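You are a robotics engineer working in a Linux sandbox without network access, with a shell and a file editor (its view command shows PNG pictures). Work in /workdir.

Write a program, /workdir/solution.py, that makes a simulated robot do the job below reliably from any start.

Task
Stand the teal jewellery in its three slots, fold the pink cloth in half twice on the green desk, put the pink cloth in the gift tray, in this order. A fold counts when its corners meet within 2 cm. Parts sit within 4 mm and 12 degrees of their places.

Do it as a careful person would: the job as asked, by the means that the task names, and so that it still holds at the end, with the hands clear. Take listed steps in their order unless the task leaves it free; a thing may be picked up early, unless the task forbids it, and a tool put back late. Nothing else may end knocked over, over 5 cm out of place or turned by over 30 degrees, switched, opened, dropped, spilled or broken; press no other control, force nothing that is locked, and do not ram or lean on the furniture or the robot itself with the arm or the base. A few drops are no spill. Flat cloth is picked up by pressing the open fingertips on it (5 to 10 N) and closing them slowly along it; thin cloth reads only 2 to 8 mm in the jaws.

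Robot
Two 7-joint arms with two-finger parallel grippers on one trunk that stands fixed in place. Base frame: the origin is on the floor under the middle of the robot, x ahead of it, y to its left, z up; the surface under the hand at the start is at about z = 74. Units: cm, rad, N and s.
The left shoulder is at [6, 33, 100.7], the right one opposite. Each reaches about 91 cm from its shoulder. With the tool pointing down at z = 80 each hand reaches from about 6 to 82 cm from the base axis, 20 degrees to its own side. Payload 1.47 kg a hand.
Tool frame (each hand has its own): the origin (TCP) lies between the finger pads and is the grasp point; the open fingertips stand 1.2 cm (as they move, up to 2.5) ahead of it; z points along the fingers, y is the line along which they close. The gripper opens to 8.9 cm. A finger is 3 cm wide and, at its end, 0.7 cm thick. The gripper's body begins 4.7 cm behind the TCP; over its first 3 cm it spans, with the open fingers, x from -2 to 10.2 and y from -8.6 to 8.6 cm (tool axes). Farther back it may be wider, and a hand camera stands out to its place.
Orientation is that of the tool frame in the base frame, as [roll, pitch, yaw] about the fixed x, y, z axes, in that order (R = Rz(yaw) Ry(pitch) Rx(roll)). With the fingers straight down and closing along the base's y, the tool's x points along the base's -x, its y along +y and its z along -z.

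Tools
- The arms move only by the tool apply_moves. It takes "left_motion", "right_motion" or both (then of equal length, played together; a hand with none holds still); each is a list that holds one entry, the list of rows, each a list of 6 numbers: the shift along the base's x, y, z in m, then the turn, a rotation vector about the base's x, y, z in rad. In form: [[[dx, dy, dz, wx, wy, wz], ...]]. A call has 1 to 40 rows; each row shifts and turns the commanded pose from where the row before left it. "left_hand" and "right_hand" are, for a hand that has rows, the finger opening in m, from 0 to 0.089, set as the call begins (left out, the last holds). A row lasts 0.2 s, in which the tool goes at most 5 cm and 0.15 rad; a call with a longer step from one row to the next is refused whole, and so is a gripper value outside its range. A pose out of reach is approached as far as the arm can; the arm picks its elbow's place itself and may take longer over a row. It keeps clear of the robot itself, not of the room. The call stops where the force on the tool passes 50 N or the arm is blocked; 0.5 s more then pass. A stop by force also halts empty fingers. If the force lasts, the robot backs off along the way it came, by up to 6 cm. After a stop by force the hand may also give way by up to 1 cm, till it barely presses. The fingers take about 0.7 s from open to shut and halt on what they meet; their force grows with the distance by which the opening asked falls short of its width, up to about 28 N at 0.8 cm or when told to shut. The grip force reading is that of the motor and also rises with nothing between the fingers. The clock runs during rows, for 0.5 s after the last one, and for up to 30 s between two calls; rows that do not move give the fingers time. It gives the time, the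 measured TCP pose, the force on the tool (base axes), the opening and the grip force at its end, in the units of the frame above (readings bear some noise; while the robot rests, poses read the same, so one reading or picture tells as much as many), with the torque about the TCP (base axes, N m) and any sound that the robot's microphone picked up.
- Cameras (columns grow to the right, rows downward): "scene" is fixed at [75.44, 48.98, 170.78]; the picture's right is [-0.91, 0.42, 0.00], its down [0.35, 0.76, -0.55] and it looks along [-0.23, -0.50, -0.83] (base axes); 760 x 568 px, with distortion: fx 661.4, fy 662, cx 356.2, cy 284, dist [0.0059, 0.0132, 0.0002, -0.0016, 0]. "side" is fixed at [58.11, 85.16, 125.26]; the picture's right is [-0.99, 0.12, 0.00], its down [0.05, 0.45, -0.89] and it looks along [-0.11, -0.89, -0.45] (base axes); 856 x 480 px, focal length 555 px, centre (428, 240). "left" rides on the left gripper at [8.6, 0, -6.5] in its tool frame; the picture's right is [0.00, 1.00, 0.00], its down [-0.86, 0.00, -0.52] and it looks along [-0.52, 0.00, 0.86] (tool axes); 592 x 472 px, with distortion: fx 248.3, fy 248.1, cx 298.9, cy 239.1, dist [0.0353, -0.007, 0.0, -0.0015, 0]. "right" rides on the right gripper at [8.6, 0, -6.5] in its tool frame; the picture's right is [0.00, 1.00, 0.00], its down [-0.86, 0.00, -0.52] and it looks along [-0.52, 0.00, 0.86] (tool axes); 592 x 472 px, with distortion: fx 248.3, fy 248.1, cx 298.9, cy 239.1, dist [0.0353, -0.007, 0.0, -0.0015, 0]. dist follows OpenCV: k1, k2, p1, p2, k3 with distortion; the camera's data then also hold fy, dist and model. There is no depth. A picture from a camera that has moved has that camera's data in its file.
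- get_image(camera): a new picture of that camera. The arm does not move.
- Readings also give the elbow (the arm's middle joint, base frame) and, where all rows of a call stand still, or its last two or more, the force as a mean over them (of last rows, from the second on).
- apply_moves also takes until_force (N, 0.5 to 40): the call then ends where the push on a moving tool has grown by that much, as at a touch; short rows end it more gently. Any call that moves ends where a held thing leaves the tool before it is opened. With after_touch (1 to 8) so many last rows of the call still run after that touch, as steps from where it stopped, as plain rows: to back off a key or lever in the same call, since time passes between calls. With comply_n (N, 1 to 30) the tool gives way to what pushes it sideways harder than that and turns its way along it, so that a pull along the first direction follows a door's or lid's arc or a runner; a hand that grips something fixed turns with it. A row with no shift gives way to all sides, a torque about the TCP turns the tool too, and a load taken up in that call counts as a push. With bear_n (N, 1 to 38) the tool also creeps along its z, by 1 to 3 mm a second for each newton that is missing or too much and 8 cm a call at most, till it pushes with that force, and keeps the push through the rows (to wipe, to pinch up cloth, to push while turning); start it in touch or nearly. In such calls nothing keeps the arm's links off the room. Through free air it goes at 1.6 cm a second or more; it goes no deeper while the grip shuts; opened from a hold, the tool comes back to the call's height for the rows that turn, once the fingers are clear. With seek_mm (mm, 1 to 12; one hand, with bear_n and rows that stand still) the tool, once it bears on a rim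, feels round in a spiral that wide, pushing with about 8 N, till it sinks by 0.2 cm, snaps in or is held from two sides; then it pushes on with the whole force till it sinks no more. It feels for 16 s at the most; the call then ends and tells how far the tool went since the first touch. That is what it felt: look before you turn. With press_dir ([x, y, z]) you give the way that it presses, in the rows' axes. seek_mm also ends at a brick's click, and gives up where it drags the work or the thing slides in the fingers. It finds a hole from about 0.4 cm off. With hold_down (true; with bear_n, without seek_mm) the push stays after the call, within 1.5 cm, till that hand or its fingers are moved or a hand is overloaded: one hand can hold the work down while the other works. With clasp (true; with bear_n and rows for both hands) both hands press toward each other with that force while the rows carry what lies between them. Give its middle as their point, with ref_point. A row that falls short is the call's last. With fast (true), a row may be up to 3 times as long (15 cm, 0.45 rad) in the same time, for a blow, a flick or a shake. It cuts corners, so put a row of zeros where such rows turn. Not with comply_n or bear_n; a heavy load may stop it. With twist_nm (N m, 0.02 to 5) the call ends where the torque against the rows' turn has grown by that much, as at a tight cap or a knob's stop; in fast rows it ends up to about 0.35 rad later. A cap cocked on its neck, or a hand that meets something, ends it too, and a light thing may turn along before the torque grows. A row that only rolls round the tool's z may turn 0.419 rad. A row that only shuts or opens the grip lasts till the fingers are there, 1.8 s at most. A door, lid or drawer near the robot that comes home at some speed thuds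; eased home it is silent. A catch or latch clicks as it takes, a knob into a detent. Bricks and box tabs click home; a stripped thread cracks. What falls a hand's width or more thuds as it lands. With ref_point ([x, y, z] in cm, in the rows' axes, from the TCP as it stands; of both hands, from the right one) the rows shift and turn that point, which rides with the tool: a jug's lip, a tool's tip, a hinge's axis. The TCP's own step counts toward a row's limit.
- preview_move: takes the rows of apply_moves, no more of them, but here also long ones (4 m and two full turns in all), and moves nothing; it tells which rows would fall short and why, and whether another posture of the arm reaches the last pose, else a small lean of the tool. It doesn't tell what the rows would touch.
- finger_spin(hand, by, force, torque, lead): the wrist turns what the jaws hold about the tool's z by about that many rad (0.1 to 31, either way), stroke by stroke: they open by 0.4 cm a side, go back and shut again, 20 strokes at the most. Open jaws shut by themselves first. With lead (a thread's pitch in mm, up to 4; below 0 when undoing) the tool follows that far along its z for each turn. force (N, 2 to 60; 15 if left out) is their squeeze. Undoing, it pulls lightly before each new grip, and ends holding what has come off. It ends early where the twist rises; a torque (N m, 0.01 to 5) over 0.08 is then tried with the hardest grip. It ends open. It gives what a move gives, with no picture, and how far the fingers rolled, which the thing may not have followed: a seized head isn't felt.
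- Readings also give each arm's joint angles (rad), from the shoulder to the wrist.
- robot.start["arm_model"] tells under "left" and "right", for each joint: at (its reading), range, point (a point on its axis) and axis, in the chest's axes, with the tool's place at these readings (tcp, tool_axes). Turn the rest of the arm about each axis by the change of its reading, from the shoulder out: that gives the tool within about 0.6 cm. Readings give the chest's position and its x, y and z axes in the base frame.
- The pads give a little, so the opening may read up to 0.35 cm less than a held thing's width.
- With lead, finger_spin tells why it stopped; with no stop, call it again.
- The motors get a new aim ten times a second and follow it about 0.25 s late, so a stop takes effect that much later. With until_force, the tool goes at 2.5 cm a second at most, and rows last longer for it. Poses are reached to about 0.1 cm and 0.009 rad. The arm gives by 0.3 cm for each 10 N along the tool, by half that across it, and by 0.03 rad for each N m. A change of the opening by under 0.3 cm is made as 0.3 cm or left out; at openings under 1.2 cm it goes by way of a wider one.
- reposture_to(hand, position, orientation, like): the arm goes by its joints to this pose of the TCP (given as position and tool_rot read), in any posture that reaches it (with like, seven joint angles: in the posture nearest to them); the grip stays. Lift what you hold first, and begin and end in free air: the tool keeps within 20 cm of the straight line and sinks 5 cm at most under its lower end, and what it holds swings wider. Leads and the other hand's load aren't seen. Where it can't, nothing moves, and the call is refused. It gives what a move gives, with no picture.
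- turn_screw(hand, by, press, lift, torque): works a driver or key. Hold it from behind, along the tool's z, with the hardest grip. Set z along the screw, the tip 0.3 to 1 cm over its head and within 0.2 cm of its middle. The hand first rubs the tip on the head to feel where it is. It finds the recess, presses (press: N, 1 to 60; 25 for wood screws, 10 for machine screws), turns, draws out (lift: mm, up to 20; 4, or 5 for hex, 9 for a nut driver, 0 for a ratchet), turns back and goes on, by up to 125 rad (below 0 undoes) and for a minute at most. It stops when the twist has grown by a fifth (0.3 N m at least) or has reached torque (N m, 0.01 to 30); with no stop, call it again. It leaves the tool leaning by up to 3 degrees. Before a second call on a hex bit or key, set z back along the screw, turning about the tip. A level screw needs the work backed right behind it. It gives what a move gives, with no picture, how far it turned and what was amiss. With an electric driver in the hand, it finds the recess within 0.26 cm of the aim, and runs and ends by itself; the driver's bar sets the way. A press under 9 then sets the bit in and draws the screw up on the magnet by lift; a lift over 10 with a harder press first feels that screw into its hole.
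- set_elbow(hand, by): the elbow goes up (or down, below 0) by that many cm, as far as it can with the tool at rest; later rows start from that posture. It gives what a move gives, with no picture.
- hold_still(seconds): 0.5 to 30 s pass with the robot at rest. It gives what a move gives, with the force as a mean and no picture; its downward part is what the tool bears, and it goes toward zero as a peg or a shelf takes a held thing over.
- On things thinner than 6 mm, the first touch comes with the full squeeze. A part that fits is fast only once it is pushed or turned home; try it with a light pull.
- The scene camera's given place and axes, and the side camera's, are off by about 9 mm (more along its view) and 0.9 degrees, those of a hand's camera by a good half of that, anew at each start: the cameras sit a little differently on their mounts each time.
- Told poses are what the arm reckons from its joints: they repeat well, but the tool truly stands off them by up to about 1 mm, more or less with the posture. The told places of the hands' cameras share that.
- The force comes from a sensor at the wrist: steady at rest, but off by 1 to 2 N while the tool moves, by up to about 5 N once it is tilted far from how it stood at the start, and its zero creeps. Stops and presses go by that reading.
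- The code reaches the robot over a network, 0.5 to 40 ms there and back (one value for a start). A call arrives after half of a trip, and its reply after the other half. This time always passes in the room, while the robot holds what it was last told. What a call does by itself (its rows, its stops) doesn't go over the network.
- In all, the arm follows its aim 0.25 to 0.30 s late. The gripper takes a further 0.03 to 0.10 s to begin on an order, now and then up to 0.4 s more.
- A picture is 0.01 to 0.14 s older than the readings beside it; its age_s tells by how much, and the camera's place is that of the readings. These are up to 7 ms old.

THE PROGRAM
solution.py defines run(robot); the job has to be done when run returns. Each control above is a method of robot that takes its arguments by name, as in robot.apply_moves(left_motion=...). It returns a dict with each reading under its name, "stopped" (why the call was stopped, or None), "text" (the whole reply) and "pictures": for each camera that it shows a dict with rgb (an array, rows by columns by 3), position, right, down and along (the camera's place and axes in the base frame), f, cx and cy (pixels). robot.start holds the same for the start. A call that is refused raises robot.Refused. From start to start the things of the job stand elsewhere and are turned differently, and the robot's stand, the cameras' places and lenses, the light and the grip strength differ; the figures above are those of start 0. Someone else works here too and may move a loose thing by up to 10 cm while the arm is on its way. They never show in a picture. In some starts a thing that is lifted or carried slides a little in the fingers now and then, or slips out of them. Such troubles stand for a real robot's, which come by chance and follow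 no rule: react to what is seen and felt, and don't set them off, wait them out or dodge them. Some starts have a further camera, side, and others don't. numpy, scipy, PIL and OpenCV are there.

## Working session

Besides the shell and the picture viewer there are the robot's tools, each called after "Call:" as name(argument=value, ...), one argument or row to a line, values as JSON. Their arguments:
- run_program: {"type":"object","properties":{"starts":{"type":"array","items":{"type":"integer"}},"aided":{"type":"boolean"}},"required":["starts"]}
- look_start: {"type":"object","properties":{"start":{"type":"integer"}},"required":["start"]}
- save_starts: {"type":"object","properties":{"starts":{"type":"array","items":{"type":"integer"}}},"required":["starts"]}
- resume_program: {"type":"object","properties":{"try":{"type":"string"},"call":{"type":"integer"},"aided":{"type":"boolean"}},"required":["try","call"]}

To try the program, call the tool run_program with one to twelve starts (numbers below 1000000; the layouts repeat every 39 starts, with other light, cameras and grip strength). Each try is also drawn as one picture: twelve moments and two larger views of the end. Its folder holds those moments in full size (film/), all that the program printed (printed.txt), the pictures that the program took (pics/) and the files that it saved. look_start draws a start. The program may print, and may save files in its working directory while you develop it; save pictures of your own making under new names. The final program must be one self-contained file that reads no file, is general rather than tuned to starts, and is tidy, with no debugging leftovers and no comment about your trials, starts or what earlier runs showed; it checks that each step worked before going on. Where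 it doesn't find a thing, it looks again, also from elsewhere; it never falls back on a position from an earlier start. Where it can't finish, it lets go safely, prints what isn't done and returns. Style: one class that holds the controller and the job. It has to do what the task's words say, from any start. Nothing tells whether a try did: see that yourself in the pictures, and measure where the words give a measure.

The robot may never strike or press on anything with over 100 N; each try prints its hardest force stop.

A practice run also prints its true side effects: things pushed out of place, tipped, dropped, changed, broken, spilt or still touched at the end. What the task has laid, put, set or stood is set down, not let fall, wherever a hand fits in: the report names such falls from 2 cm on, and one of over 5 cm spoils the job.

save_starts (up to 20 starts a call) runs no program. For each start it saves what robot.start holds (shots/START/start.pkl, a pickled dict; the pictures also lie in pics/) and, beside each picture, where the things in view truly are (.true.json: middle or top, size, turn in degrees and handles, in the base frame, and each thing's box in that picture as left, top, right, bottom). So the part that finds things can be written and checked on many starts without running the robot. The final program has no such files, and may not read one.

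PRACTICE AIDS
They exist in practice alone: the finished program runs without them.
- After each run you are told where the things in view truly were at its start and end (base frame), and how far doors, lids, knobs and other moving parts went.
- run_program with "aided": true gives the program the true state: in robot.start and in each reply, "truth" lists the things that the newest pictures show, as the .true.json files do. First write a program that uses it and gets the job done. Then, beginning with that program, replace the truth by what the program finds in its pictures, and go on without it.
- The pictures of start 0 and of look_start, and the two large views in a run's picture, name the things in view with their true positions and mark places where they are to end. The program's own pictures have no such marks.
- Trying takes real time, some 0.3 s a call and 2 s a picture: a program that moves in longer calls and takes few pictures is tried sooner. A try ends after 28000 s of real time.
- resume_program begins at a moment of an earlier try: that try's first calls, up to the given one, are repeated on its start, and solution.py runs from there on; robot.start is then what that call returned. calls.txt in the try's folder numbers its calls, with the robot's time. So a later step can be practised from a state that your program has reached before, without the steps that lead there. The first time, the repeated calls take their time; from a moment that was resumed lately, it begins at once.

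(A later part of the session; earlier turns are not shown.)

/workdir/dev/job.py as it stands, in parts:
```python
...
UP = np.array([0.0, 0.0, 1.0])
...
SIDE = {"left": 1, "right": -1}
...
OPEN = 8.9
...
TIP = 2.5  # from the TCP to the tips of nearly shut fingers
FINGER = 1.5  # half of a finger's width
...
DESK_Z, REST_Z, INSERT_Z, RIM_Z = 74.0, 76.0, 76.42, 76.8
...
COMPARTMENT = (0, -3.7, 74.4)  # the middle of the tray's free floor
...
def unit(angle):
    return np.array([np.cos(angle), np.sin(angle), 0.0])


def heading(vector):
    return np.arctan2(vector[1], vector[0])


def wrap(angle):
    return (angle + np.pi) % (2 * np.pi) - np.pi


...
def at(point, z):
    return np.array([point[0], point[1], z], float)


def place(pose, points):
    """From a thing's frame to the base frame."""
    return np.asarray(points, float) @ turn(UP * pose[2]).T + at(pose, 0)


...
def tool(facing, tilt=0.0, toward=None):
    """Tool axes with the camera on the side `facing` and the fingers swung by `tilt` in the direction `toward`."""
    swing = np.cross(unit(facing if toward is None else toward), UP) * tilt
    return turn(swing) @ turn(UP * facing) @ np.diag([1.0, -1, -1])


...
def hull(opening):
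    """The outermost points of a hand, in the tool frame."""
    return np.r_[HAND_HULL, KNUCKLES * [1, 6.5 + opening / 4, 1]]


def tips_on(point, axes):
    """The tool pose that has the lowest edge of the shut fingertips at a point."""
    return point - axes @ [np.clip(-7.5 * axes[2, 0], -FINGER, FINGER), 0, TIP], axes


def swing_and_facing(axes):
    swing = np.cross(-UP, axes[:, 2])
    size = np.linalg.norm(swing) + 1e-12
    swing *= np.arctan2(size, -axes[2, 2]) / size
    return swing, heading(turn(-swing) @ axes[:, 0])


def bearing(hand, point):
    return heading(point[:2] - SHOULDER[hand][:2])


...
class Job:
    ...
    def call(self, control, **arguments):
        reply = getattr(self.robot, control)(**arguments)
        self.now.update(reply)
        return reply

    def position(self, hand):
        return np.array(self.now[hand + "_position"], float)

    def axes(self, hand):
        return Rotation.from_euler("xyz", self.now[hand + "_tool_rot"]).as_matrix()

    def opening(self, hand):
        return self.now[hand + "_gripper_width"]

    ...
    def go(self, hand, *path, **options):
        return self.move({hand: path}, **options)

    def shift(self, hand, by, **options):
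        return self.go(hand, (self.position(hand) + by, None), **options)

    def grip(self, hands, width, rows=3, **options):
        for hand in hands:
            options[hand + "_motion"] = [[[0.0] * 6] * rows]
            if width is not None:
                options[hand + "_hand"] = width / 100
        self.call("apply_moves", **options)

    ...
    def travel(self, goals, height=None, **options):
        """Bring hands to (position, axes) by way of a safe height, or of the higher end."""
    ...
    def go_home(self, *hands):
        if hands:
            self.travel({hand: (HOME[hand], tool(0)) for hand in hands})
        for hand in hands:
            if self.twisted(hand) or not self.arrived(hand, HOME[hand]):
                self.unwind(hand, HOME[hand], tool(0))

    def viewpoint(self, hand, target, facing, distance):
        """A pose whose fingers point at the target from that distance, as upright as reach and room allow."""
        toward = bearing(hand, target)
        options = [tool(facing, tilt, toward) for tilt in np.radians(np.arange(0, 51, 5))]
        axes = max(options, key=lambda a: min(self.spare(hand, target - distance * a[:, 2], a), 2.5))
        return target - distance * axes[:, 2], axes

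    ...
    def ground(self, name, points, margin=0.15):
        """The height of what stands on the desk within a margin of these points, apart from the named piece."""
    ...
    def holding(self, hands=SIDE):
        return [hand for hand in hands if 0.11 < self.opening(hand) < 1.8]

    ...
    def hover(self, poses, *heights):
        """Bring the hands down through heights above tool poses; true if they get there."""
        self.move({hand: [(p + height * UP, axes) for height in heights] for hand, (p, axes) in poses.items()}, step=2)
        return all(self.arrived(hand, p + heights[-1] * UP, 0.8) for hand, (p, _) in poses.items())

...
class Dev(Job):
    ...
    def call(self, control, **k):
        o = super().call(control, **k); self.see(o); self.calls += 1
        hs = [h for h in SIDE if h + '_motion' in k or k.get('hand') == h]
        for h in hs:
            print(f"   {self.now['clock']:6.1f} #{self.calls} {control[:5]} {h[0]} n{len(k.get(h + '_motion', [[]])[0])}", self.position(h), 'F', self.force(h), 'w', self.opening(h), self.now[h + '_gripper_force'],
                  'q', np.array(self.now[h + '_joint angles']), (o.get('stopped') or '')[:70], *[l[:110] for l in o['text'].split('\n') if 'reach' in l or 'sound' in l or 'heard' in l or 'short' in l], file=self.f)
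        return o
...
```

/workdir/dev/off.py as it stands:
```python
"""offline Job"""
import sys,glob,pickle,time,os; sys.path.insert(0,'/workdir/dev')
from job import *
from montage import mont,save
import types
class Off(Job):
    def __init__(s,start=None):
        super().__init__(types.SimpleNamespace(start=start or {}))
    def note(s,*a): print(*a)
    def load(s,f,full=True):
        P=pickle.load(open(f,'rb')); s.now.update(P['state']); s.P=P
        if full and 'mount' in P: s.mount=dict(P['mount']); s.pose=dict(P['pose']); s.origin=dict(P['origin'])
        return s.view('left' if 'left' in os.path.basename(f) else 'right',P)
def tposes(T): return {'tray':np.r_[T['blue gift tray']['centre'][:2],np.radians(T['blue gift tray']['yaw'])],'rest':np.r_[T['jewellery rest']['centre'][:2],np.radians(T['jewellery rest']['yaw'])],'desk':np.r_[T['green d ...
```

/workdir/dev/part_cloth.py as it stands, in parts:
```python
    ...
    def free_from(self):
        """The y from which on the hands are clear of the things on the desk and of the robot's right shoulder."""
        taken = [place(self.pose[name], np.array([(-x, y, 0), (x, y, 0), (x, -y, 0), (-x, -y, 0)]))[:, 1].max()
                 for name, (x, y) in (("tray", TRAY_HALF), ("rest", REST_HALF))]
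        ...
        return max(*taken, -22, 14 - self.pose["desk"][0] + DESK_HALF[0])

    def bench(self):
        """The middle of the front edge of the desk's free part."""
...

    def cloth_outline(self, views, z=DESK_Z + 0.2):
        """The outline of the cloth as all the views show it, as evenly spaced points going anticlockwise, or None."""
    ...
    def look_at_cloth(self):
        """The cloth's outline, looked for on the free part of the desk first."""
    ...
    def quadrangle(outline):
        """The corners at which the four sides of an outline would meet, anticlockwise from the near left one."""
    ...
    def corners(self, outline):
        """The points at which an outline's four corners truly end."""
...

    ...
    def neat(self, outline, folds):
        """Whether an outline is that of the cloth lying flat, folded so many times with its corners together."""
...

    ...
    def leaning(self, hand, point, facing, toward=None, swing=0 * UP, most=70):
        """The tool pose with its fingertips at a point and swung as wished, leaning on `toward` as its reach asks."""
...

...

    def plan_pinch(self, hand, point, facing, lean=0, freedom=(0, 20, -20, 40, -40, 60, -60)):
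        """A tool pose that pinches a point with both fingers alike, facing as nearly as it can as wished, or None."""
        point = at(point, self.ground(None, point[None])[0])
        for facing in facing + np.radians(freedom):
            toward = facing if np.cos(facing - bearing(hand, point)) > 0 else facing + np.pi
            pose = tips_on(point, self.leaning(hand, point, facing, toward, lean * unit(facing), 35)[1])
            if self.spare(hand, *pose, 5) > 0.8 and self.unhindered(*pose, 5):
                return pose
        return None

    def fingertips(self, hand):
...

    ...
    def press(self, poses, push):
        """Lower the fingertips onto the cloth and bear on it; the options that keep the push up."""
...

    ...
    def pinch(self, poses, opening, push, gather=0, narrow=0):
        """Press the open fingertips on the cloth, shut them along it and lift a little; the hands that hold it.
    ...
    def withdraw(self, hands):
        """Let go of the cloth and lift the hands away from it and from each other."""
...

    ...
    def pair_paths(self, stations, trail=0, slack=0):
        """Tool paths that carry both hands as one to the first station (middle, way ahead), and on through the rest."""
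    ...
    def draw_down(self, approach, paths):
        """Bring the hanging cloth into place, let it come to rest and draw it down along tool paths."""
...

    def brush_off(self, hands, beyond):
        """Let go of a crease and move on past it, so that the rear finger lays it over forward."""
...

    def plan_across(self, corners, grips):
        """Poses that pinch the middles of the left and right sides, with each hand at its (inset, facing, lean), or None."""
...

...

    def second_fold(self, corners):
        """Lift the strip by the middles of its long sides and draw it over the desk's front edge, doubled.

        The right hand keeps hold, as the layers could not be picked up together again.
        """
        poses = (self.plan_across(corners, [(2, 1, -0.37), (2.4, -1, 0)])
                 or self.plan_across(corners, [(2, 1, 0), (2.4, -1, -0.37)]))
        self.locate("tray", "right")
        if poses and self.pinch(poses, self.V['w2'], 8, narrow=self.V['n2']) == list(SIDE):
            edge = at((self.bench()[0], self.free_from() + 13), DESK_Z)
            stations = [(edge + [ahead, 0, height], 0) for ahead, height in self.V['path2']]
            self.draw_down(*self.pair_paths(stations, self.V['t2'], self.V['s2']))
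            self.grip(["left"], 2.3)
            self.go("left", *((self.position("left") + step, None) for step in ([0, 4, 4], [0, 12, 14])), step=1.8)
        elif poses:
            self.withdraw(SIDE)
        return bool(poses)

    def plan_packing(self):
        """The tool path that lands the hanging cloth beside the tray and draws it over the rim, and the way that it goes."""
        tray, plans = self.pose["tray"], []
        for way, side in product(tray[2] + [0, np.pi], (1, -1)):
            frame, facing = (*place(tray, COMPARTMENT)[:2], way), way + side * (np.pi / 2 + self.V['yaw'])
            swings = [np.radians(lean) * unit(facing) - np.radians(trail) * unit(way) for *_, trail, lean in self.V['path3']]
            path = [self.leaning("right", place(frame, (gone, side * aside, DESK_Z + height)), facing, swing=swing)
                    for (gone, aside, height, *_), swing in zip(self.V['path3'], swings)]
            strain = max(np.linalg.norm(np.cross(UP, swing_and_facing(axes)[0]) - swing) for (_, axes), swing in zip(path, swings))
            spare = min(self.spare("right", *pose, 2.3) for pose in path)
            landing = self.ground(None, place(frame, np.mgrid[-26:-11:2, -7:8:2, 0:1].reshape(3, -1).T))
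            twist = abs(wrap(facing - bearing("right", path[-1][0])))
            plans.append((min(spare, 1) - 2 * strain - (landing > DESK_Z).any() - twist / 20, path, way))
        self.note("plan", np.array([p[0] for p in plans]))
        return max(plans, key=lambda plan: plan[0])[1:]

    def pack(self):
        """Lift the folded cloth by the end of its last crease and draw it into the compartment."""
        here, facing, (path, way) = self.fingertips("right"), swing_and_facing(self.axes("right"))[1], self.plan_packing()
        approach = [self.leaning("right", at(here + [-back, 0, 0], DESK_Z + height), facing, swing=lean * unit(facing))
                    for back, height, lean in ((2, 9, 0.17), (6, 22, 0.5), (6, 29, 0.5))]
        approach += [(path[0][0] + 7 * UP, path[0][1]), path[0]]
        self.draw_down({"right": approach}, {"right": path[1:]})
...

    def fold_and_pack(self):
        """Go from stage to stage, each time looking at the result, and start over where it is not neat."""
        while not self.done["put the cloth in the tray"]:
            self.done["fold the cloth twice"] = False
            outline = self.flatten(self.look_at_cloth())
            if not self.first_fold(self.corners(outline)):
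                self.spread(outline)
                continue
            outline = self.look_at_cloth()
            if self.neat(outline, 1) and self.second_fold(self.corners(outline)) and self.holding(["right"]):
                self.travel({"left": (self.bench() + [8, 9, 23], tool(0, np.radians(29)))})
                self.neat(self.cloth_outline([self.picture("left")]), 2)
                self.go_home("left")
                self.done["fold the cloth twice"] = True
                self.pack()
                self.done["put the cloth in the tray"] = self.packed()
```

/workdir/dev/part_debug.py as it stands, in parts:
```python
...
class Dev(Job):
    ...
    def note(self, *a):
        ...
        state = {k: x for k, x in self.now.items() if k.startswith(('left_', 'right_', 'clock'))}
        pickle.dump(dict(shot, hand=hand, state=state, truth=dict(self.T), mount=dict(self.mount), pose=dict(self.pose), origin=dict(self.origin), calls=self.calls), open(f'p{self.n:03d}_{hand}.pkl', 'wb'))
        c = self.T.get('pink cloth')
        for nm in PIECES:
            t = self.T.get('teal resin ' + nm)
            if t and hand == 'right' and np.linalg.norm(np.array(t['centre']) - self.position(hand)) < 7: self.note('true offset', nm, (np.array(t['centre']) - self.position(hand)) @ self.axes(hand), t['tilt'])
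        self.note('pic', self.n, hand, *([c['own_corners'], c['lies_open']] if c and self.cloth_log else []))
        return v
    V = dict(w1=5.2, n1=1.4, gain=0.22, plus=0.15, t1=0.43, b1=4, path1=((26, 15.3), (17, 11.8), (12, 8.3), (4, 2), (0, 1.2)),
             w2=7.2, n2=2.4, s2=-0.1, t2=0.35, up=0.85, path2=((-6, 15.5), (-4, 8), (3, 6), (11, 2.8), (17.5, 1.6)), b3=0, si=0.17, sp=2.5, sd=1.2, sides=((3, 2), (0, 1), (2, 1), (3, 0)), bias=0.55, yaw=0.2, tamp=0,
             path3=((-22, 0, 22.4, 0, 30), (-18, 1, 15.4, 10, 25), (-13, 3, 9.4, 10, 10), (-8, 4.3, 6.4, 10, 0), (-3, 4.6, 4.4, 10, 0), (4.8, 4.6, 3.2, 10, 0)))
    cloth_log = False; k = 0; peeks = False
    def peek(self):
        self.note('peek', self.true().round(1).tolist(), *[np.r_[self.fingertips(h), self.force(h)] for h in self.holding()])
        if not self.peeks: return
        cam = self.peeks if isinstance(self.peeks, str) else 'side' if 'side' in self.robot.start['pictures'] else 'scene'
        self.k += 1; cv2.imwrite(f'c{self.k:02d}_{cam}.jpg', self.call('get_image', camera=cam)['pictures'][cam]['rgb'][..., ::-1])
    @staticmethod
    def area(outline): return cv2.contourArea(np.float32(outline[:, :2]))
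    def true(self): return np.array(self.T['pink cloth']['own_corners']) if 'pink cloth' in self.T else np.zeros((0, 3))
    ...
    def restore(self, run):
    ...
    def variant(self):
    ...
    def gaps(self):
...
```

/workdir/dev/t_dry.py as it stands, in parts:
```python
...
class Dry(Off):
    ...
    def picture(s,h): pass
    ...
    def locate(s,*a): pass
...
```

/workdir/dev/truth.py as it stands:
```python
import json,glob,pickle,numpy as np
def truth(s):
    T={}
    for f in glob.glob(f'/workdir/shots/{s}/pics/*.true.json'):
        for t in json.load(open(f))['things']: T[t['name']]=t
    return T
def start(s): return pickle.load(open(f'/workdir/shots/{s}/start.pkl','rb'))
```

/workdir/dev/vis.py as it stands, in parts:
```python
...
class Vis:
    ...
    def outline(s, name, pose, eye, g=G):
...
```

```bash
cd /workdir; cp dev/part_cloth.py dev/old_cloth_120.py; python3 - <<'EOF'
import re
p='dev/part_cloth.py'; s=open(p).read()
a=s.index('    def second_fold'); 
new='''    def second_fold(self, corners):
        """Lift the strip by the middles of its long sides and draw it over the desk's front edge, doubled."""
        poses = (self.plan_across(corners, [(2, 1, -0.37), (2.4, -1, 0)])
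                 or self.plan_across(corners, [(2, 1, 0), (2.4, -1, -0.37)]))
        if poses and self.pinch(poses, self.V['w2'], 8, narrow=self.V['n2']) == list(SIDE):
            edge = at((self.bench()[0], self.free_from() + 13), DESK_Z)
            stations = [(edge + [ahead, 0, height], 0) for ahead, height in self.V['path2']]
            self.draw_down(*self.pair_paths(stations, self.V['t2'], self.V['s2']))
            self.brush_off(SIDE, np.array([self.V['b2'], 0, 0]))
        elif poses:
            self.withdraw(SIDE)
        return bool(poses)

    def even_up(self, outline, hems):
        """Pat the layers that stick out at the open corner back to the rest, along one hem and then the other."""
        points = outline @ hems.T
        tip = points[np.argmin(points.sum(1))]
        corner = points[np.linalg.norm(points - tip, axis=1) < 4].min(0)
        depths = np.clip(points.max(0) - corner - self.V['size'], *self.V['depth'])
        self.note("pat", corner @ hems, points.max(0) - corner, depths)
        strokes = corner + np.array([[(-2.1, 1.2), (depths[0] - 1.4, 1.2)],
                                     [(depths[0] + 1, -2.1), (depths[0] + 1, depths[1] - 1.4)]])
        floor = self.ground(None, outline.mean(0)[None])[0]
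        for start, end in strokes @ hems + floor * UP:
            facings = heading(hems[0]) + np.arange(4) * np.pi / 2
            facings = sorted(facings, key=lambda facing: abs(wrap(facing - bearing("right", start))))
            options = (tips_on(point, tool(facing)) for point in np.linspace(start, end, 10)[:7] for facing in facings)
            pose = next((pose for pose in options if self.spare("right", *pose, 1.3) > 0 and self.fits(*pose, 1.3)), None)
            if pose is None:
                self.note("NO PAT")
                continue
            self.travel({"right": (pose[0] + 4 * UP, pose[1])}, width=1.3)
            pressing = self.press({"right": pose}, self.V['pat'])
            self.go("right", (at(end, self.position("right")[2]), None), step=0.5, **pressing)
            self.peek()
            self.shift("right", 0.5 * unit(heading(start - end)) + 4 * UP, step=2)
            self.peek()

    def plan_packing(self):
        """The tool path that lands the hanging cloth beside the tray and draws it over the rim, and how its hems will lie."""
        tray, plans = self.pose["tray"], []
        for way, side in product(tray[2] + [0, np.pi], (1, -1)):
            frame, facing = (*place(tray, COMPARTMENT)[:2], way), way + side * (np.pi / 2 + self.V['yaw'])
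            swings = [np.radians(lean) * unit(facing) - np.radians(trail) * unit(way) for *_, trail, lean in self.V['path3']]
            path = [self.leaning("right", place(frame, (gone, side * aside, DESK_Z + height)), facing, swing=swing)
                    for (gone, aside, height, *_), swing in zip(self.V['path3'], swings)]
            strain = max(np.linalg.norm(np.cross(UP, swing_and_facing(axes)[0]) - swing) for (_, axes), swing in zip(path, swings))
            spare = min(self.spare("right", *pose, 2.3) for pose in path)
            landing = self.ground(None, place(frame, np.mgrid[-26:-11:2, -7:8:2, 0:1].reshape(3, -1).T))
            twist = abs(wrap(facing - bearing("right", path[-1][0])))
            hems = np.array([unit(way), unit(way - side * np.pi / 2)])
            plans.append((min(spare, 1) - 2 * strain - (landing > DESK_Z).any() - twist / 20, path, hems))
        self.note("plan", np.array([p[0] for p in plans]))
        return max(plans, key=lambda plan: plan[0])[1:]

    def pack(self, corners):
        """Lift the folded cloth by the open end of its last crease and draw it into the compartment; how its hems lie."""
        self.locate("tray", "right")
        along = heading(corners[2] - corners[3])
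        spot = corners[2] - 2.4 * unit(along) - self.V['in3'] * unit(along + np.pi / 2)
        pose = self.plan_pinch("right", spot, along, 0, (0, 10, -10, 20, -20))
        if pose is None or not self.pinch({"right": pose}, self.V['w3'], self.V['p3'], narrow=self.V['n3']):
            return None
        self.peek()
        here, facing, (path, hems) = self.fingertips("right"), swing_and_facing(self.axes("right"))[1], self.plan_packing()
        approach = [self.leaning("right", at(here + [-back, 0, 0], DESK_Z + height), facing, swing=lean * unit(facing))
                    for back, height, lean in ((2, 9, 0.17), (6, 22, 0.5), (6, 29, 0.5))]
        approach += [(path[0][0] + 7 * UP, path[0][1]), path[0]]
        self.draw_down({"right": approach}, {"right": path[1:]})
        self.brush_off(["right"], self.V['b3'] * hems[0])
        return hems

    def look_in_tray(self):
        """The outline of the cloth in the tray, or None."""
        self.grip(["right"], OPEN, rows=1)
        target, views = place(self.pose["tray"], COMPARTMENT), []
        for facing in (-0.9, 0.9):
            self.travel({"right": self.viewpoint("right", target, bearing("right", target) + facing, 22)})
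            views.append(self.picture("right"))
        return self.cloth_outline(views, COMPARTMENT[2] + 0.3)

'''
b=s.index('    def fold_and_pack')
s=s[:a]+new+s[b:]
s=s.replace('''    def plan_pinch(self''','''    def fits(self, position, axes, opening):
        """Whether the upright fingers have room to stand there."""
        tips = position + np.array([(x, y * (opening / 2 + 0.9), TIP) for x in (-FINGER, FINGER) for y in (-1, 1)]) @ axes.T
        body = position + hull(opening) @ axes.T
        return ((tips[:, 2] - self.ground(None, tips, 0.4)).min() > -0.3
                and (body[:, 2] - self.ground(None, body, 2.5)).min() > 0.5)

    def plan_pinch(self''')
open(p,'w').write(s)
p='dev/part_debug.py'; s=open(p).read()
s=s.replace("w1=5.2, n1=1.4,","w1=4, n1=0, b2=3, size=12.3, depth=(1.5, 3), pat=1.5, in3=0.8, w3=5, p3=6, n3=0,")
s=s.replace("(11, 2.8), (17.5, 1.6))","(11, 2.8), (18, 1.3))")
s=s.replace("(-18, 1, 15.4, 10, 25), (-13, 3, 9.4, 10, 10), (-8, 4.3, 6.4, 10, 0), (-3, 4.6, 4.4, 10, 0), (4.8, 4.6, 3.2, 10, 0))","(-18, 0.5, 15.4, 10, 25), (-13, 2, 9.4, 10, 10), (-8, 3, 6.4, 10, 0), (-3, 3.2, 4.4, 10, 0), (4.8, 3.2, 3.2, 10, 0))")
open(p,'w').write(s)
EOF
cat > dev/x37.py <<'EOF'
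def rel(j, hems=np.eye(3)[:2]):
    C = j.true(); return f"{((C - C.mean(0)) @ hems.T).round(1).tolist()} z {np.round(C[:, 2] - 74, 1)} max {max(j.gaps())} top {j.T['pink cloth']['top_z'] - 74:.1f}"
def MAIN(j):
    v = j.variant(); j.restore(v['run']); j.V = dict(j.V, **v); j.peeks = v.get('cam', False); steps = v['steps']; hems = np.eye(3)[:2]
    say = lambda n, h: (j.note('R', n, rel(j, h)), print(n, rel(j, h)))
    if 'F' in steps: j.second_fold(j.corners(j.look_at_cloth())); say('F2', hems)
    o = j.look_at_cloth(); j.neat(o, 2); say('look', hems)
    if 'T' in steps: j.go_home('left'); j.even_up(o, hems); say('pat', hems); o = j.look_at_cloth(); j.neat(o, 2)
    if 'P' in steps:
        j.go_home('left'); hems = j.pack(j.quadrangle(o)); say('pack', hems); o = j.look_in_tray(); j.neat(o, 2); j.note('tray', j.T['gift tray']['centre'] if 'gift tray' in j.T else list(j.T))
        if 'U' in steps: j.even_up(o, hems); say('pat', hems); o = j.look_in_tray(); j.neat(o, 2)
EOF
echo '[{"run":"104_start327","steps":"FTPU"}]' > dev/variants.json; python3 dev/build.py dev dev/x37.py 2>&1 | tail -2; cat dev/build.py | head -30; python3 -c "import solution"; cat dev/t_dry.py | head -30; grep -n "#118\|#117" runs/104_start327/calls.txt | head -3; sed -n 118p runs/104_start327/calls.txt | cut -c1-150
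```

```text
#!/usr/bin/env python3
"""build.py final | dev [extra.py]"""
import sys,re
d='/workdir/dev/'
s=''.join(open(d+f'part_{p}.py').read() for p in('head','motion','vision','jewel','cloth','tail'))
if sys.argv[1]=='final':
    s=re.sub(r'^ *self\.(note|peek)\(.*\)\n','',s,flags=re.M)
    open(d+'job_final.py','w').write(s)
else:
    s+=open(d+'part_debug.py').read()
    open(d+'job.py','w').write(s)
    for f in sys.argv[2:]: s+='\n'+open(f).read()
open('/workdir/solution.py','w').write(s)
from off import *
from truth import *
class Dry(Off):
    V=Dev.V
    def note(s,*a):
        if a[0]=='SKIP': print(n,*a)
        if a[0]=='plan' and a[1].max()<-0.5: print(n,*a)
    def peek(s): pass
    def __init__(s,T,d):
        super().__init__(); s.pose=tposes(T); s.pose['tray'][:2]+=d; s.seated=list(PIECES); s.worst={}; s.stage=''; s.now['clock']=0
        for h in SIDE: s.set(h,HOME[h],tool(0)); s.now[h+'_gripper_width']=0.3; s.now[h+'_ft_force']=[0,0,0]
    def set(s,h,p,R):
        s.now[h+'_position']=p; s.now[h+'_tool_rot']=Rotation.from_matrix(R).as_euler('xyz')
        s.now[h+'_joint angles']=[0,0,0,2,0,1,SIDE[h]*wrap(swing_and_facing(R)[1]-bearing(h,p))]
    def call(s,control,**k):
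        if control=='apply_moves':
            hs=[h for h in SIDE if h+'_motion' in k]
            for h in hs:
                if h+'_hand' in k: s.now[h+'_gripper_width']=max(k[h+'_hand']*100,0.3)
            for i in range(len(k[hs[0]+'_motion'][0])):
                for h in hs:
                    r=np.array(k[h+'_motion'][0][i]); p=s.position(h)+100*r[:3]; R=turn(r[3:])@s.axes(h); s.set(h,p,R)
                    B=p+np.r_[hull(s.opening(h)),[(x,0,z) for x in (3,6,9) for z in (-6.5,)]]@R.T; g=s.ground(None,B,1.0); c=(B[:,2]-g)[g>74.5]
                    for key,val in (('clear',c.min() if len(c) else 9),('reach',spare_reach(h,p,R)),('apart',s.apart()-(1.5 if s.stage=='f2' else 4))):
                        s.worst[s.stage,key]=min(s.worst.get((s.stage,key),(9,)),(val,h[0],str(p.round()),str(R[:,2].round(1)),round(np.degrees(swing_and_facing(R)[1]))))
        return dict(stopped=None)
    def apart(s):
        P=[s.position(h)+np.r_[hull(s.opening(h)),[(x,0,-8) for x in (3,6,9)],[(0,y,-5.5) for y in (-4,0,4)]]@s.axes(h).T for h in SIDE]
        return np.linalg.norm(P[0][:,None]-P[1],axis=2).min()
    def picture(s,h): pass
118 223.5 s get_image
```

Call:
resume_program(
  try="104_start327",
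  call=118,
  aided=true,
)

```text
start 327: the program ran to its end; ended at 345 s after 64 calls; force stops 0; side effects: none; picture: runs/121_start327/film.png
truly, at the start (base frame, cm): blue gift tray middle [57.6, -24.9, 75.4], turned -89.0 degrees; teal resin bangle middle [39.3, 26.8, 78.2], turned 103.0 degrees; teal resin ring middle [40.9, 19.6, 76.5], turned 103.0 degrees; teal resin pendant middle [42.1, 14.4, 76.7], turned 103.0 degrees; pink cloth middle [57.7, 21.4, 75.7], its own corners [[57.8, 10.5, 74.1], [52.5, 20.3, 74.1], [64.8, 32.0, 76.3], [60.4, 28.7, 74.7]], 21% lying open; green desk top [54.9, -6.2, 74.0], turned -90.0 degrees; gift tray top [53.9, -24.9, 74.4], turned -89.0 degrees; jewellery rest middle [40.5, 21.7, 75.0], turned -77.0 degrees
truly, at the end (base frame, cm): blue gift tray middle [57.6, -24.9, 75.4], turned -89.0 degrees; teal resin bangle middle [36.3, -17.0, 78.2], turned 87.0 degrees; teal resin ring middle [35.9, -24.8, 76.5], turned 87.0 degrees; teal resin pendant middle [35.7, -30.0, 76.7], turned 87.0 degrees; pink cloth middle [53.3, -24.5, 75.0], its own corners [[60.8, -18.7, 74.5], [60.0, -20.1, 74.4], [62.1, -18.5, 74.5], [60.5, -18.7, 74.6]], 26% lying open; green desk top [54.9, -6.2, 74.0], turned -90.0 degrees; gift tray top [53.9, -25.0, 74.4], turned -89.0 degrees; jewellery rest middle [36.1, -22.8, 75.0], turned -93.0 degrees
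F2 [[-0.0, 0.5], [-0.0, -0.8], [-0.0, -0.7], [0.1, 1.0]] z [0.2 0.1 0.1 0.2] max 1.8 top 2.5
look [[-0.0, 0.5], [-0.0, -0.8], [-0.0, -0.7], [0.1, 1.0]] z [0.2 0.1 0.1 0.2] max 1.8 top 2.5
pat [[0.1, 0.3], [-0.0, -0.8], [-0.0, -0.5], [0.1, 1.1]] z [0.2 0.1 0.1 0.2] max 1.9 top 2.4
pack [[-0.3, 0.0], [1.1, 0.9], [-0.5, -1.3], [-0.3, 0.3]] z [0.5 0.4 0.5 0.6] max 2.6 top 2.8
File "solution.py", line 1695, in MAIN
    j.go_home('left'); hems = j.pack(j.quadrangle(o)); say('pack', hems); o = j.look_in_tray(); j.neat(o, 2); j.note('tray', j.T['gift tray']['centre'] if 'gift tray' in j.T else list(j.T))
                                                                                                                             ~~~~~~~~~~~~~~~~^^^^^^^^^^
KeyError: 'centre'
```

```bash
cd /workdir; grep -vE "pic " runs/121_start327/log.txt | awk '/R look/{p=1} p' | cut -c1-175 | sed 's/ q \[.*\]//' | head -64; cat dev/pk2.py | head -20; ls runs/121_start327 | grep top.jpg
```

```text
 271.9 #26 R look [[-0.0, 0.5], [-0.0, -0.8], [-0.0, -0.7], [0.1, 1.0]] z [0.2 0.1 0.1 0.2] max 1.8 top 2.5
    274.0 #27 apply l n6 [ 34.06  40.05 103.98] F [-0.3  0.1  0.1] w 0.0 22.5 
 274.0 #27 pat [36.39  0.25  0.  ] [14.75 14.52] [2.45 2.22]
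    278.2 #28 apply r n17 [34.31  1.38 80.53] F [ 0.2 -0.1  0.1] w 1.29 0.1 
    280.6 #29 apply r n8 [34.32  1.43 76.73] F [ 0.3 -0.2  0.4] w 1.29 0.2 
    281.8 #30 apply r n3 [34.35  1.48 76.65] F [ 0.4 -0.1  0.3] w 1.29 0.2 
    283.7 #31 apply r n7 [37.37  1.5  76.56] F [-1.5 -0.7  3.4] w 1.29 0.1 
 283.7 #31 peek [[39.5, 1.8, 74.2], [39.4, 0.6, 74.1], [39.0, 0.6, 74.1], [39.1, 2.4, 74.1]] [37.37  1.5  74.06 -1.5  -0.7   3.4 ]
    284.9 #32 apply r n3 [36.88  1.49 80.46] F [ 0.1 -0.3  0.2] w 1.29 0.1 
 284.9 #32 peek [[36.9, 1.5, 74.2], [36.9, 0.3, 74.1], [36.6, 0.8, 74.1], [36.7, 2.4, 74.2]] [36.89  1.48 77.96  0.1  -0.3   0.2 ]
    288.5 #33 apply r n15 [39.95 -1.91 80.51] F [ 0.3 -0.2  0.4] w 1.29 0.0 
    291.5 #34 apply r n8 [39.87 -1.84 76.97] F [ 0.3 -0.2  0.1] w 1.29 0.1 
    292.7 #35 apply r n3 [39.86 -1.86 76.74] F [ 0.4 -0.2  0.2] w 1.29 0.0 
    294.5 #36 apply r n6 [39.88  1.14 76.53] F [ 0.6 -0.8  2.5] w 1.29 0.0 
 294.5 #36 peek [[36.6, 3.3, 74.1], [36.8, 2.8, 74.2], [36.6, 2.5, 74.1], [36.6, 4.0, 74.1]] [39.89  1.14 74.03  0.6  -0.8   2.5 ]
    295.7 #37 apply r n3 [39.84  0.57 80.43] F [ 0.  -0.1  0.2] w 1.29 0.1 
 295.7 #37 peek [[36.6, 3.1, 74.2], [36.5, 2.0, 74.1], [36.5, 2.3, 74.1], [36.6, 3.9, 74.2]] [39.85  0.57 77.93  0.   -0.1   0.2 ]
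 295.7 #37 R pat [[0.1, 0.3], [-0.0, -0.8], [-0.0, -0.5], [0.1, 1.1]] z [0.2 0.1 0.1 0.2] max 1.9 top 2.4
    297.9 #38 apply l n8 [ 36.95  30.44 105.  ] F [ 0.1 -0.2 -0.3] w 0.0 22.5 
    297.9 #38 apply r n8 [ 37.     2.4  105.05] F [ 0.3 -0.2 -0.2] w 0.0 22.9 
 297.9 #40 TOP 3 0.24 [[36.6, 3.1, 74.2], [36.5, 2.0, 74.1], [36.5, 2.3, 74.1], [36.6, 3.9, 74.2]] [1.1, 0.3, 1.6, 0.8, 0.8, 1.9]
 297.9 #40 NEAT 2 [-1.51 -0.03 -0.29  0.47] [0.56 0.31 0.5  0.4 ]
    300.0 #41 apply l n6 [ 34.04  40.06 104.02] F [-0.2  0.   0.1] w 0.0 22.5 
    302.6 #42 apply r n10 [ 57.75 -24.99  97.97] F [ 0.3 -0.4  0.4] w 0.0 22.6 
    308.8 #44 apply r n16 [50.27  3.13 85.5 ] F [ 0.3 -0.1  0.2] w 5.04 0.1 
    310.4 #45 apply r n5 [50.39  3.12 77.76] F [ 0.2 -0.2  0.3] w 5.04 0.0 
    311.3 #46 apply r n2 [50.37  3.1  77.74] F [ 0.2 -0.4  0.5] w 5.04 0.1 
    312.3 #47 apply r n2 [50.37  3.1  77.74] F [ 0.2 -0.3  0.4] w 5.04 0.0 
    313.5 #48 apply r n3 [50.39  3.14 76.62] F [ 0.2 -0.2  2.3] w 5.04 1.0 
    314.7 #49 apply r n3 [50.46  3.18 76.59] F [-0.4 -1.   5.8] w 5.08 1.0 
 314.7 #49 rock [-0.18]
    315.9 #50 apply r n3 [50.48  3.15 76.56] F [-0.5 -0.4  5.4] w 5.08 1.1 
 315.9 #50 rock [-0.12]
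    317.1 #51 apply r n3 [50.43  3.16 76.54] F [-0.5 -0.7  7. ] w 5.08 2.1 
 317.1 #51 rock [-0.18]
    318.3 #52 apply r n3 [50.48  3.14 76.52] F [0.2 0.1 5.4] w 5.08 0.4 
 318.3 #52 rock [-0.17] end
    319.4 #53 apply r n1 [50.57  3.23 76.78] F [ 0.3 -0.7  7.9] w 0.28 27.2 
 319.4 #53 shut 0.28
    320.6 #54 apply r n3 [50.41  3.08 78.54] F [ 0.2 -0.2  0.3] w 0.28 27.8 
 320.6 #54 PINCH ['right'] 0.28
 320.6 #54 peek [[38.0, 2.6, 74.2], [39.1, 0.8, 74.1], [38.0, 1.8, 74.1], [38.1, 3.4, 74.2]] [50.37  3.09 76.04  0.2  -0.2   0.3 ]
 320.6 #54 plan [0.99 -inf -inf 0.98]
    327.5 #55 apply r n31 [52.45 -3.15 98.62] F [ 0.3 -0.4 -0.3] w 0.28 27.9 
 328.6 #56 peek [[59.9, -0.8, 84.8], [59.2, -1.7, 86.5], [61.5, 0.3, 86.0], [59.9, -0.6, 84.9]] [53.66 -2.89 96.49  0.2  -0.4   0.1 ]
    333.6 #57 apply r n22 [ 57.3  -30.04  79.61] F [0.1 0.  0.4] w 0.28 28.1 
 333.6 #57 peek [[60.8, -18.7, 74.5], [60.0, -20.1, 74.4], [62.1, -18.7, 74.5], [60.5, -18.8, 74.6]] [ 57.31 -29.59  77.15   0.1    0.     0.4 ]
    334.9 #58 apply r n3 [ 57.31 -30.06  79.61] F [ 0.3 -0.3  0.4] w 2.27 0.0 
    337.1 #59 apply r n8 [ 57.28 -30.08  91.62] F [ 0.  -0.2  0.4] w 2.27 0.0 
 337.1 #59 R pack [[-0.3, 0.0], [1.1, 0.9], [-0.5, -1.3], [-0.3, 0.3]] z [0.5 0.4 0.5 0.6] max 2.6 top 2.8
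    338.5 #60 apply r n1 [ 57.28 -30.08  91.63] F [ 0.1 -0.3  0.4] w 8.89 0.0 
    341.1 #61 apply r n10 [ 54.12 -24.99  96.48] F [ 0.2 -0.4  0.4] w 8.89 0.1 
    345.0 #63 apply r n16 [ 54.11 -24.95  96.37] F [ 0.1 -0.2  0.5] w 8.89 0.0 
 345.0 #64 TOP 4 0.28 [[60.8, -18.7, 74.5], [60.0, -20.1, 74.4], [62.1, -18.5, 74.5], [60.5, -18.7, 74.6]] [1.6, 2.6, 1.6, 0.3, 1.3, 1.5]
 345.0 #64 NEAT 2 [0.51 1.04 0.84 0.66] [0.95 0.7  1.14 0.71]
Traceback (most recent call last):
  File "solution.py", line 1681, in run
    try: MAIN(job)
         ~~~~^^^^^
  File "solution.py", line 1695, in MAIN
    j.go_home('left'); hems = j.pack(j.quadrangle(o)); say('pack', hems); o = j.look_in_tray(); j.neat(o, 2); j.note('tray', j.T['gift tray']['centre'] if 'gift tray' in j.T e
                                                                                                                             ~~~~~~~~~~~~~~~~^^^^^^^^^^
KeyError: 'centre'
 345.0 #64 real 537.63
import cv2,glob,numpy as np,sys
ims=[]
for pat in sys.argv[1:]:
    run,name=pat.split('/')
    for f in sorted(glob.glob(f'/workdir/runs/{run}*/{name}*.jpg')):
        im=cv2.imread(f); b,g,r=[im[...,i].astype(int) for i in range(3)]
        m=((r-g>45)&(b>g-12)).astype(np.uint8); n,l,st,c=cv2.connectedComponentsWithStats(m)
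        if n>1:
            k=1+np.argmax(st[1:,4]); x,y,w,h=st[k,:4]; s=min(max(w,h)//2+25,280); cx,cy=x+w//2,y+h//2
            im=cv2.copyMakeBorder(im,300,300,300,300,0)[cy+300-s:cy+300+s,cx+300-s:cx+300+s]
        im=cv2.resize(im,(400,400),interpolation=cv2.INTER_CUBIC); cv2.putText(im,f.split('runs/')[1][:3]+' '+f.split('start')[1][:-4],(3,14),0,0.5,(0,255,255),1); ims.append(im)
W=min(4,len(ims))
while len(ims)%W: ims.append(ims[0]*0)
cv2.imwrite('/workdir/view/a.png',np.vstack([np.hstack(ims[i:i+W]) for i in range(0,len(ims),W)]))
c01_top.jpg
c02_top.jpg
c03_top.jpg
c04_top.jpg
```

```bash
cd /workdir; cat > dev/x38.py <<'EOF'
def rel(j, hems=np.eye(3)[:2]):
    C = j.true(); return f"{((C - C.mean(0)) @ hems.T).round(1).tolist()} z {np.round(C[:, 2] - 74, 1)} max {max(j.gaps())} top {j.T['pink cloth']['top_z'] - 74:.1f}"
def held(j, name, d):
    j.peek(); C = j.true() - j.fingertips('right'); s = f"{name} along {(C @ d).round(1)} across {(C @ np.cross(UP, d)).round(1)} up {C[:, 2].round(1)} w {j.opening('right')}"; j.note('R', s); print(s)
def MAIN(j):
    v = j.variant(); j.restore(v['run']); j.V = dict(j.V, **v); j.peeks = v.get('cam', False); steps = v['steps']; d = unit(np.pi / 4); D = np.array([d, np.cross(UP, d)])
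    say = lambda n: (j.note('R', n, rel(j, D)), print(n, rel(j, D)))
    if 'F' in steps: j.second_fold(j.corners(j.look_at_cloth()))
    o = j.look_at_cloth(); j.neat(o, 2); say('look')
    for g, push in v['grips']:
        j.go_home('left'); Q = j.quadrangle(o); k = np.argmin(np.linalg.norm(Q - j.true().mean(0), axis=1)); tip = j.corners(o)[k]; tip[2] = DESK_Z
        d = unit(heading(Q[k - 2] - Q[k])); R = tool(heading(d)); pose = tips_on(tip + (g / 2 - 1.5 - 0.5) * d, R)
        j.travel({'right': (pose[0] + 5 * UP, R)}, width=g); j.hover({'right': pose}, 1.2); pressing = j.press({'right': pose}, v['bear'])
        j.go('right', (j.position('right') + (push + 0.5) * d, None), step=0.5, **pressing); held(j, 'pushed', d)
        j.grip(['right'], 0, rows=1, **pressing); held(j, 'shut', d)
        if not j.holding(['right']): j.shift('right', 8 * UP); o = j.look_at_cloth(); continue
        P = lambda a, h: (at(pose[0] + a * d, DESK_Z + TIP + h), None)
        j.go('right', P(4, 4), P(10, 14), P(18, 22), step=2); j.call('hold_still', seconds=0.5); held(j, 'hang', d)
        j.go('right', P(18, 16), P(12, 9), P(6, 3), P(1, 0.4), step=1.8); held(j, 'laid', d)
        j.grip(['right'], g); j.shift('right', 8 * UP, step=2); o = j.look_at_cloth(); j.neat(o, 2); say('free')
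EOF
echo '[{"run":"104_start327","steps":"F","grips":[[4.5,2],[7.5,0.5]],"bear":3,"cam":"right"}]' > dev/variants.json; python3 dev/build.py dev dev/x38.py; python3 -c "import solution"; ls runs/121_start327/pics | head -5; python3 dev/pk2.py 121/c0
```

```text
149_right.json
149_right.png
151_left.json
151_left.png
152_right.json
```

View /workdir/view/a.png

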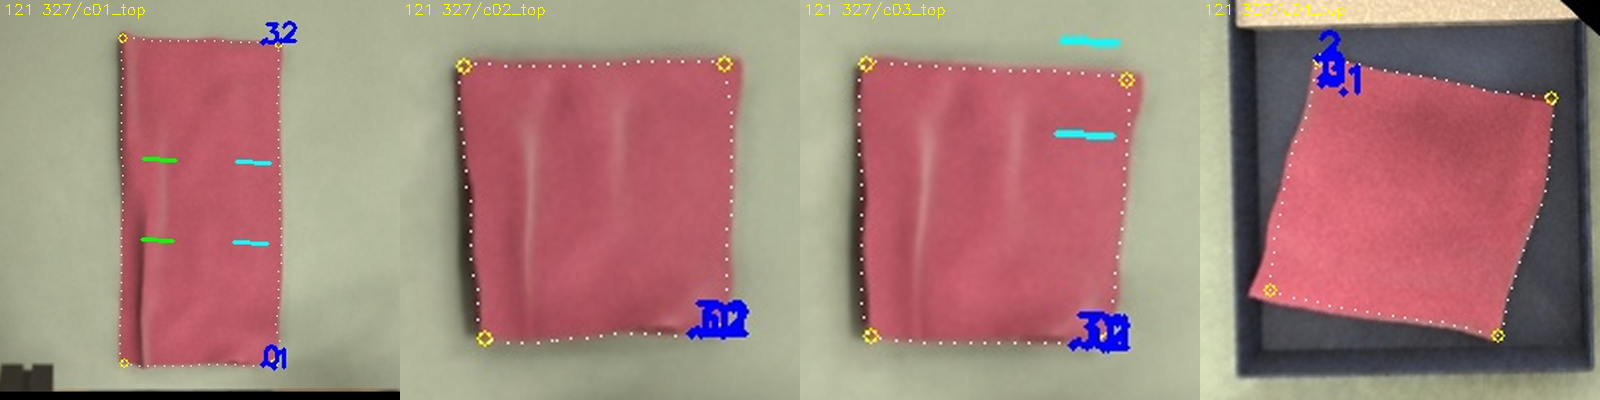

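```bash
cd /workdir; echo '[{"run":"104_start327","steps":"F","grips":[[4.5,2],[7.5,0.5]],"bear":3,"cam":true}]' > dev/variants.json
```

```text
(no output)
```

Call:
resume_program(
  try="104_start327",
  call=118,
  aided=true,
)

```text
start 327: the program ran to its end; ended at 326 s after 66 calls; force stops 0; side effects: none; picture: runs/122_start327/film.png
truly, at the start (base frame, cm): blue gift tray middle [57.6, -24.9, 75.4], turned -89.0 degrees; teal resin bangle middle [39.3, 26.8, 78.2], turned 103.0 degrees; teal resin ring middle [40.9, 19.6, 76.5], turned 103.0 degrees; teal resin pendant middle [42.1, 14.4, 76.7], turned 103.0 degrees; pink cloth middle [57.7, 21.4, 75.7], its own corners [[57.8, 10.5, 74.1], [52.5, 20.3, 74.1], [64.8, 32.0, 76.3], [60.4, 28.7, 74.7]], 21% lying open; green desk top [54.9, -6.2, 74.0], turned -90.0 degrees; gift tray top [53.9, -24.9, 74.4], turned -89.0 degrees; jewellery rest middle [40.5, 21.7, 75.0], turned -77.0 degrees
truly, at the end (base frame, cm): blue gift tray middle [57.6, -24.9, 75.4], turned -89.0 degrees; teal resin bangle middle [36.3, -17.0, 78.2], turned 87.0 degrees; teal resin ring middle [35.9, -24.8, 76.5], turned 87.0 degrees; teal resin pendant middle [35.7, -30.0, 76.7], turned 87.0 degrees; pink cloth middle [44.2, 8.3, 75.2], its own corners [[37.2, 2.5, 75.6], [37.5, 1.8, 75.7], [36.7, 3.4, 75.0], [38.3, 3.9, 74.5]], 21% lying open; green desk top [54.9, -6.2, 74.0], turned -90.0 degrees; gift tray top [53.9, -24.9, 74.4], turned -89.0 degrees; jewellery rest middle [36.1, -22.8, 75.0], turned -93.0 degrees
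look [[0.2, 0.1], [-0.7, -0.2], [-0.5, -0.6], [1.0, 0.7]] z [0.1 0.1 0.1 0.1] max 2.0 top 2.9
pushed along [-0.1 -0.7 -0.7  0.5] across [ 0.4 -0.3 -0.5  1.1] up [0.2 0.2 0.2 0.3] w 4.51
shut along [-0.1 -0.3 -0.   0.7] across [ 0.   0.1 -0.   0. ] up [1.  0.8 1.2 0.1] w 0.28
hang along [-0.1 -0.3  0.   0.7] across [-0.   0.  -0.1  0. ] up [1.  0.8 1.2 0.2] w 0.28
laid along [-0.  -0.3 -0.   0.7] across [-0.   0.1 -0.   0.1] up [1.  0.8 1.1 0.1] w 0.28
free [[-0.2, -0.1], [-0.5, -0.0], [0.0, -0.3], [0.7, 0.4]] z [1.1 1.1 1.  0.7] max 1.3 top 3.1
pushed along [-1.9 -2.2 -1.7 -0.9] across [0.6 0.8 0.4 1.2] up [1.9 1.9 1.8 1.5] w 7.53
shut along [-1.3 -1.2 -1.6  0. ] across [ 0.1 -0.1 -0.1  0.1] up [1.6 1.5 1.  0.6] w 0.35
hang along [-1.2 -1.3 -1.5  0.1] across [ 0.1 -0.1 -0.1  0. ] up [1.6 1.5 0.9 0.6] w 0.35
laid along [-1.3 -1.4 -1.6  0. ] across [ 0.1 -0.1 -0.   0.1] up [1.6 1.4 0.9 0.6] w 0.35
free [[-0.4, -0.1], [-0.7, -0.8], [-0.2, 0.9], [1.3, 0.1]] z [1.6 1.7 1.  0.5] max 2.2 top 3.8
```

```bash
cd /workdir; ls runs/122_start327 | grep "^c.*jpg" | tr '\n' ' '; python3 dev/pk2.py 122/c0[4-9] 122/c1
```

```text
c01_top.jpg c02_scene.jpg c03_scene.jpg c04_top.jpg c05_scene.jpg c06_scene.jpg c07_scene.jpg c08_scene.jpg c09_top.jpg c10_scene.jpg c11_scene.jpg c12_scene.jpg c13_scene.jpg c14_top.jpg 
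```

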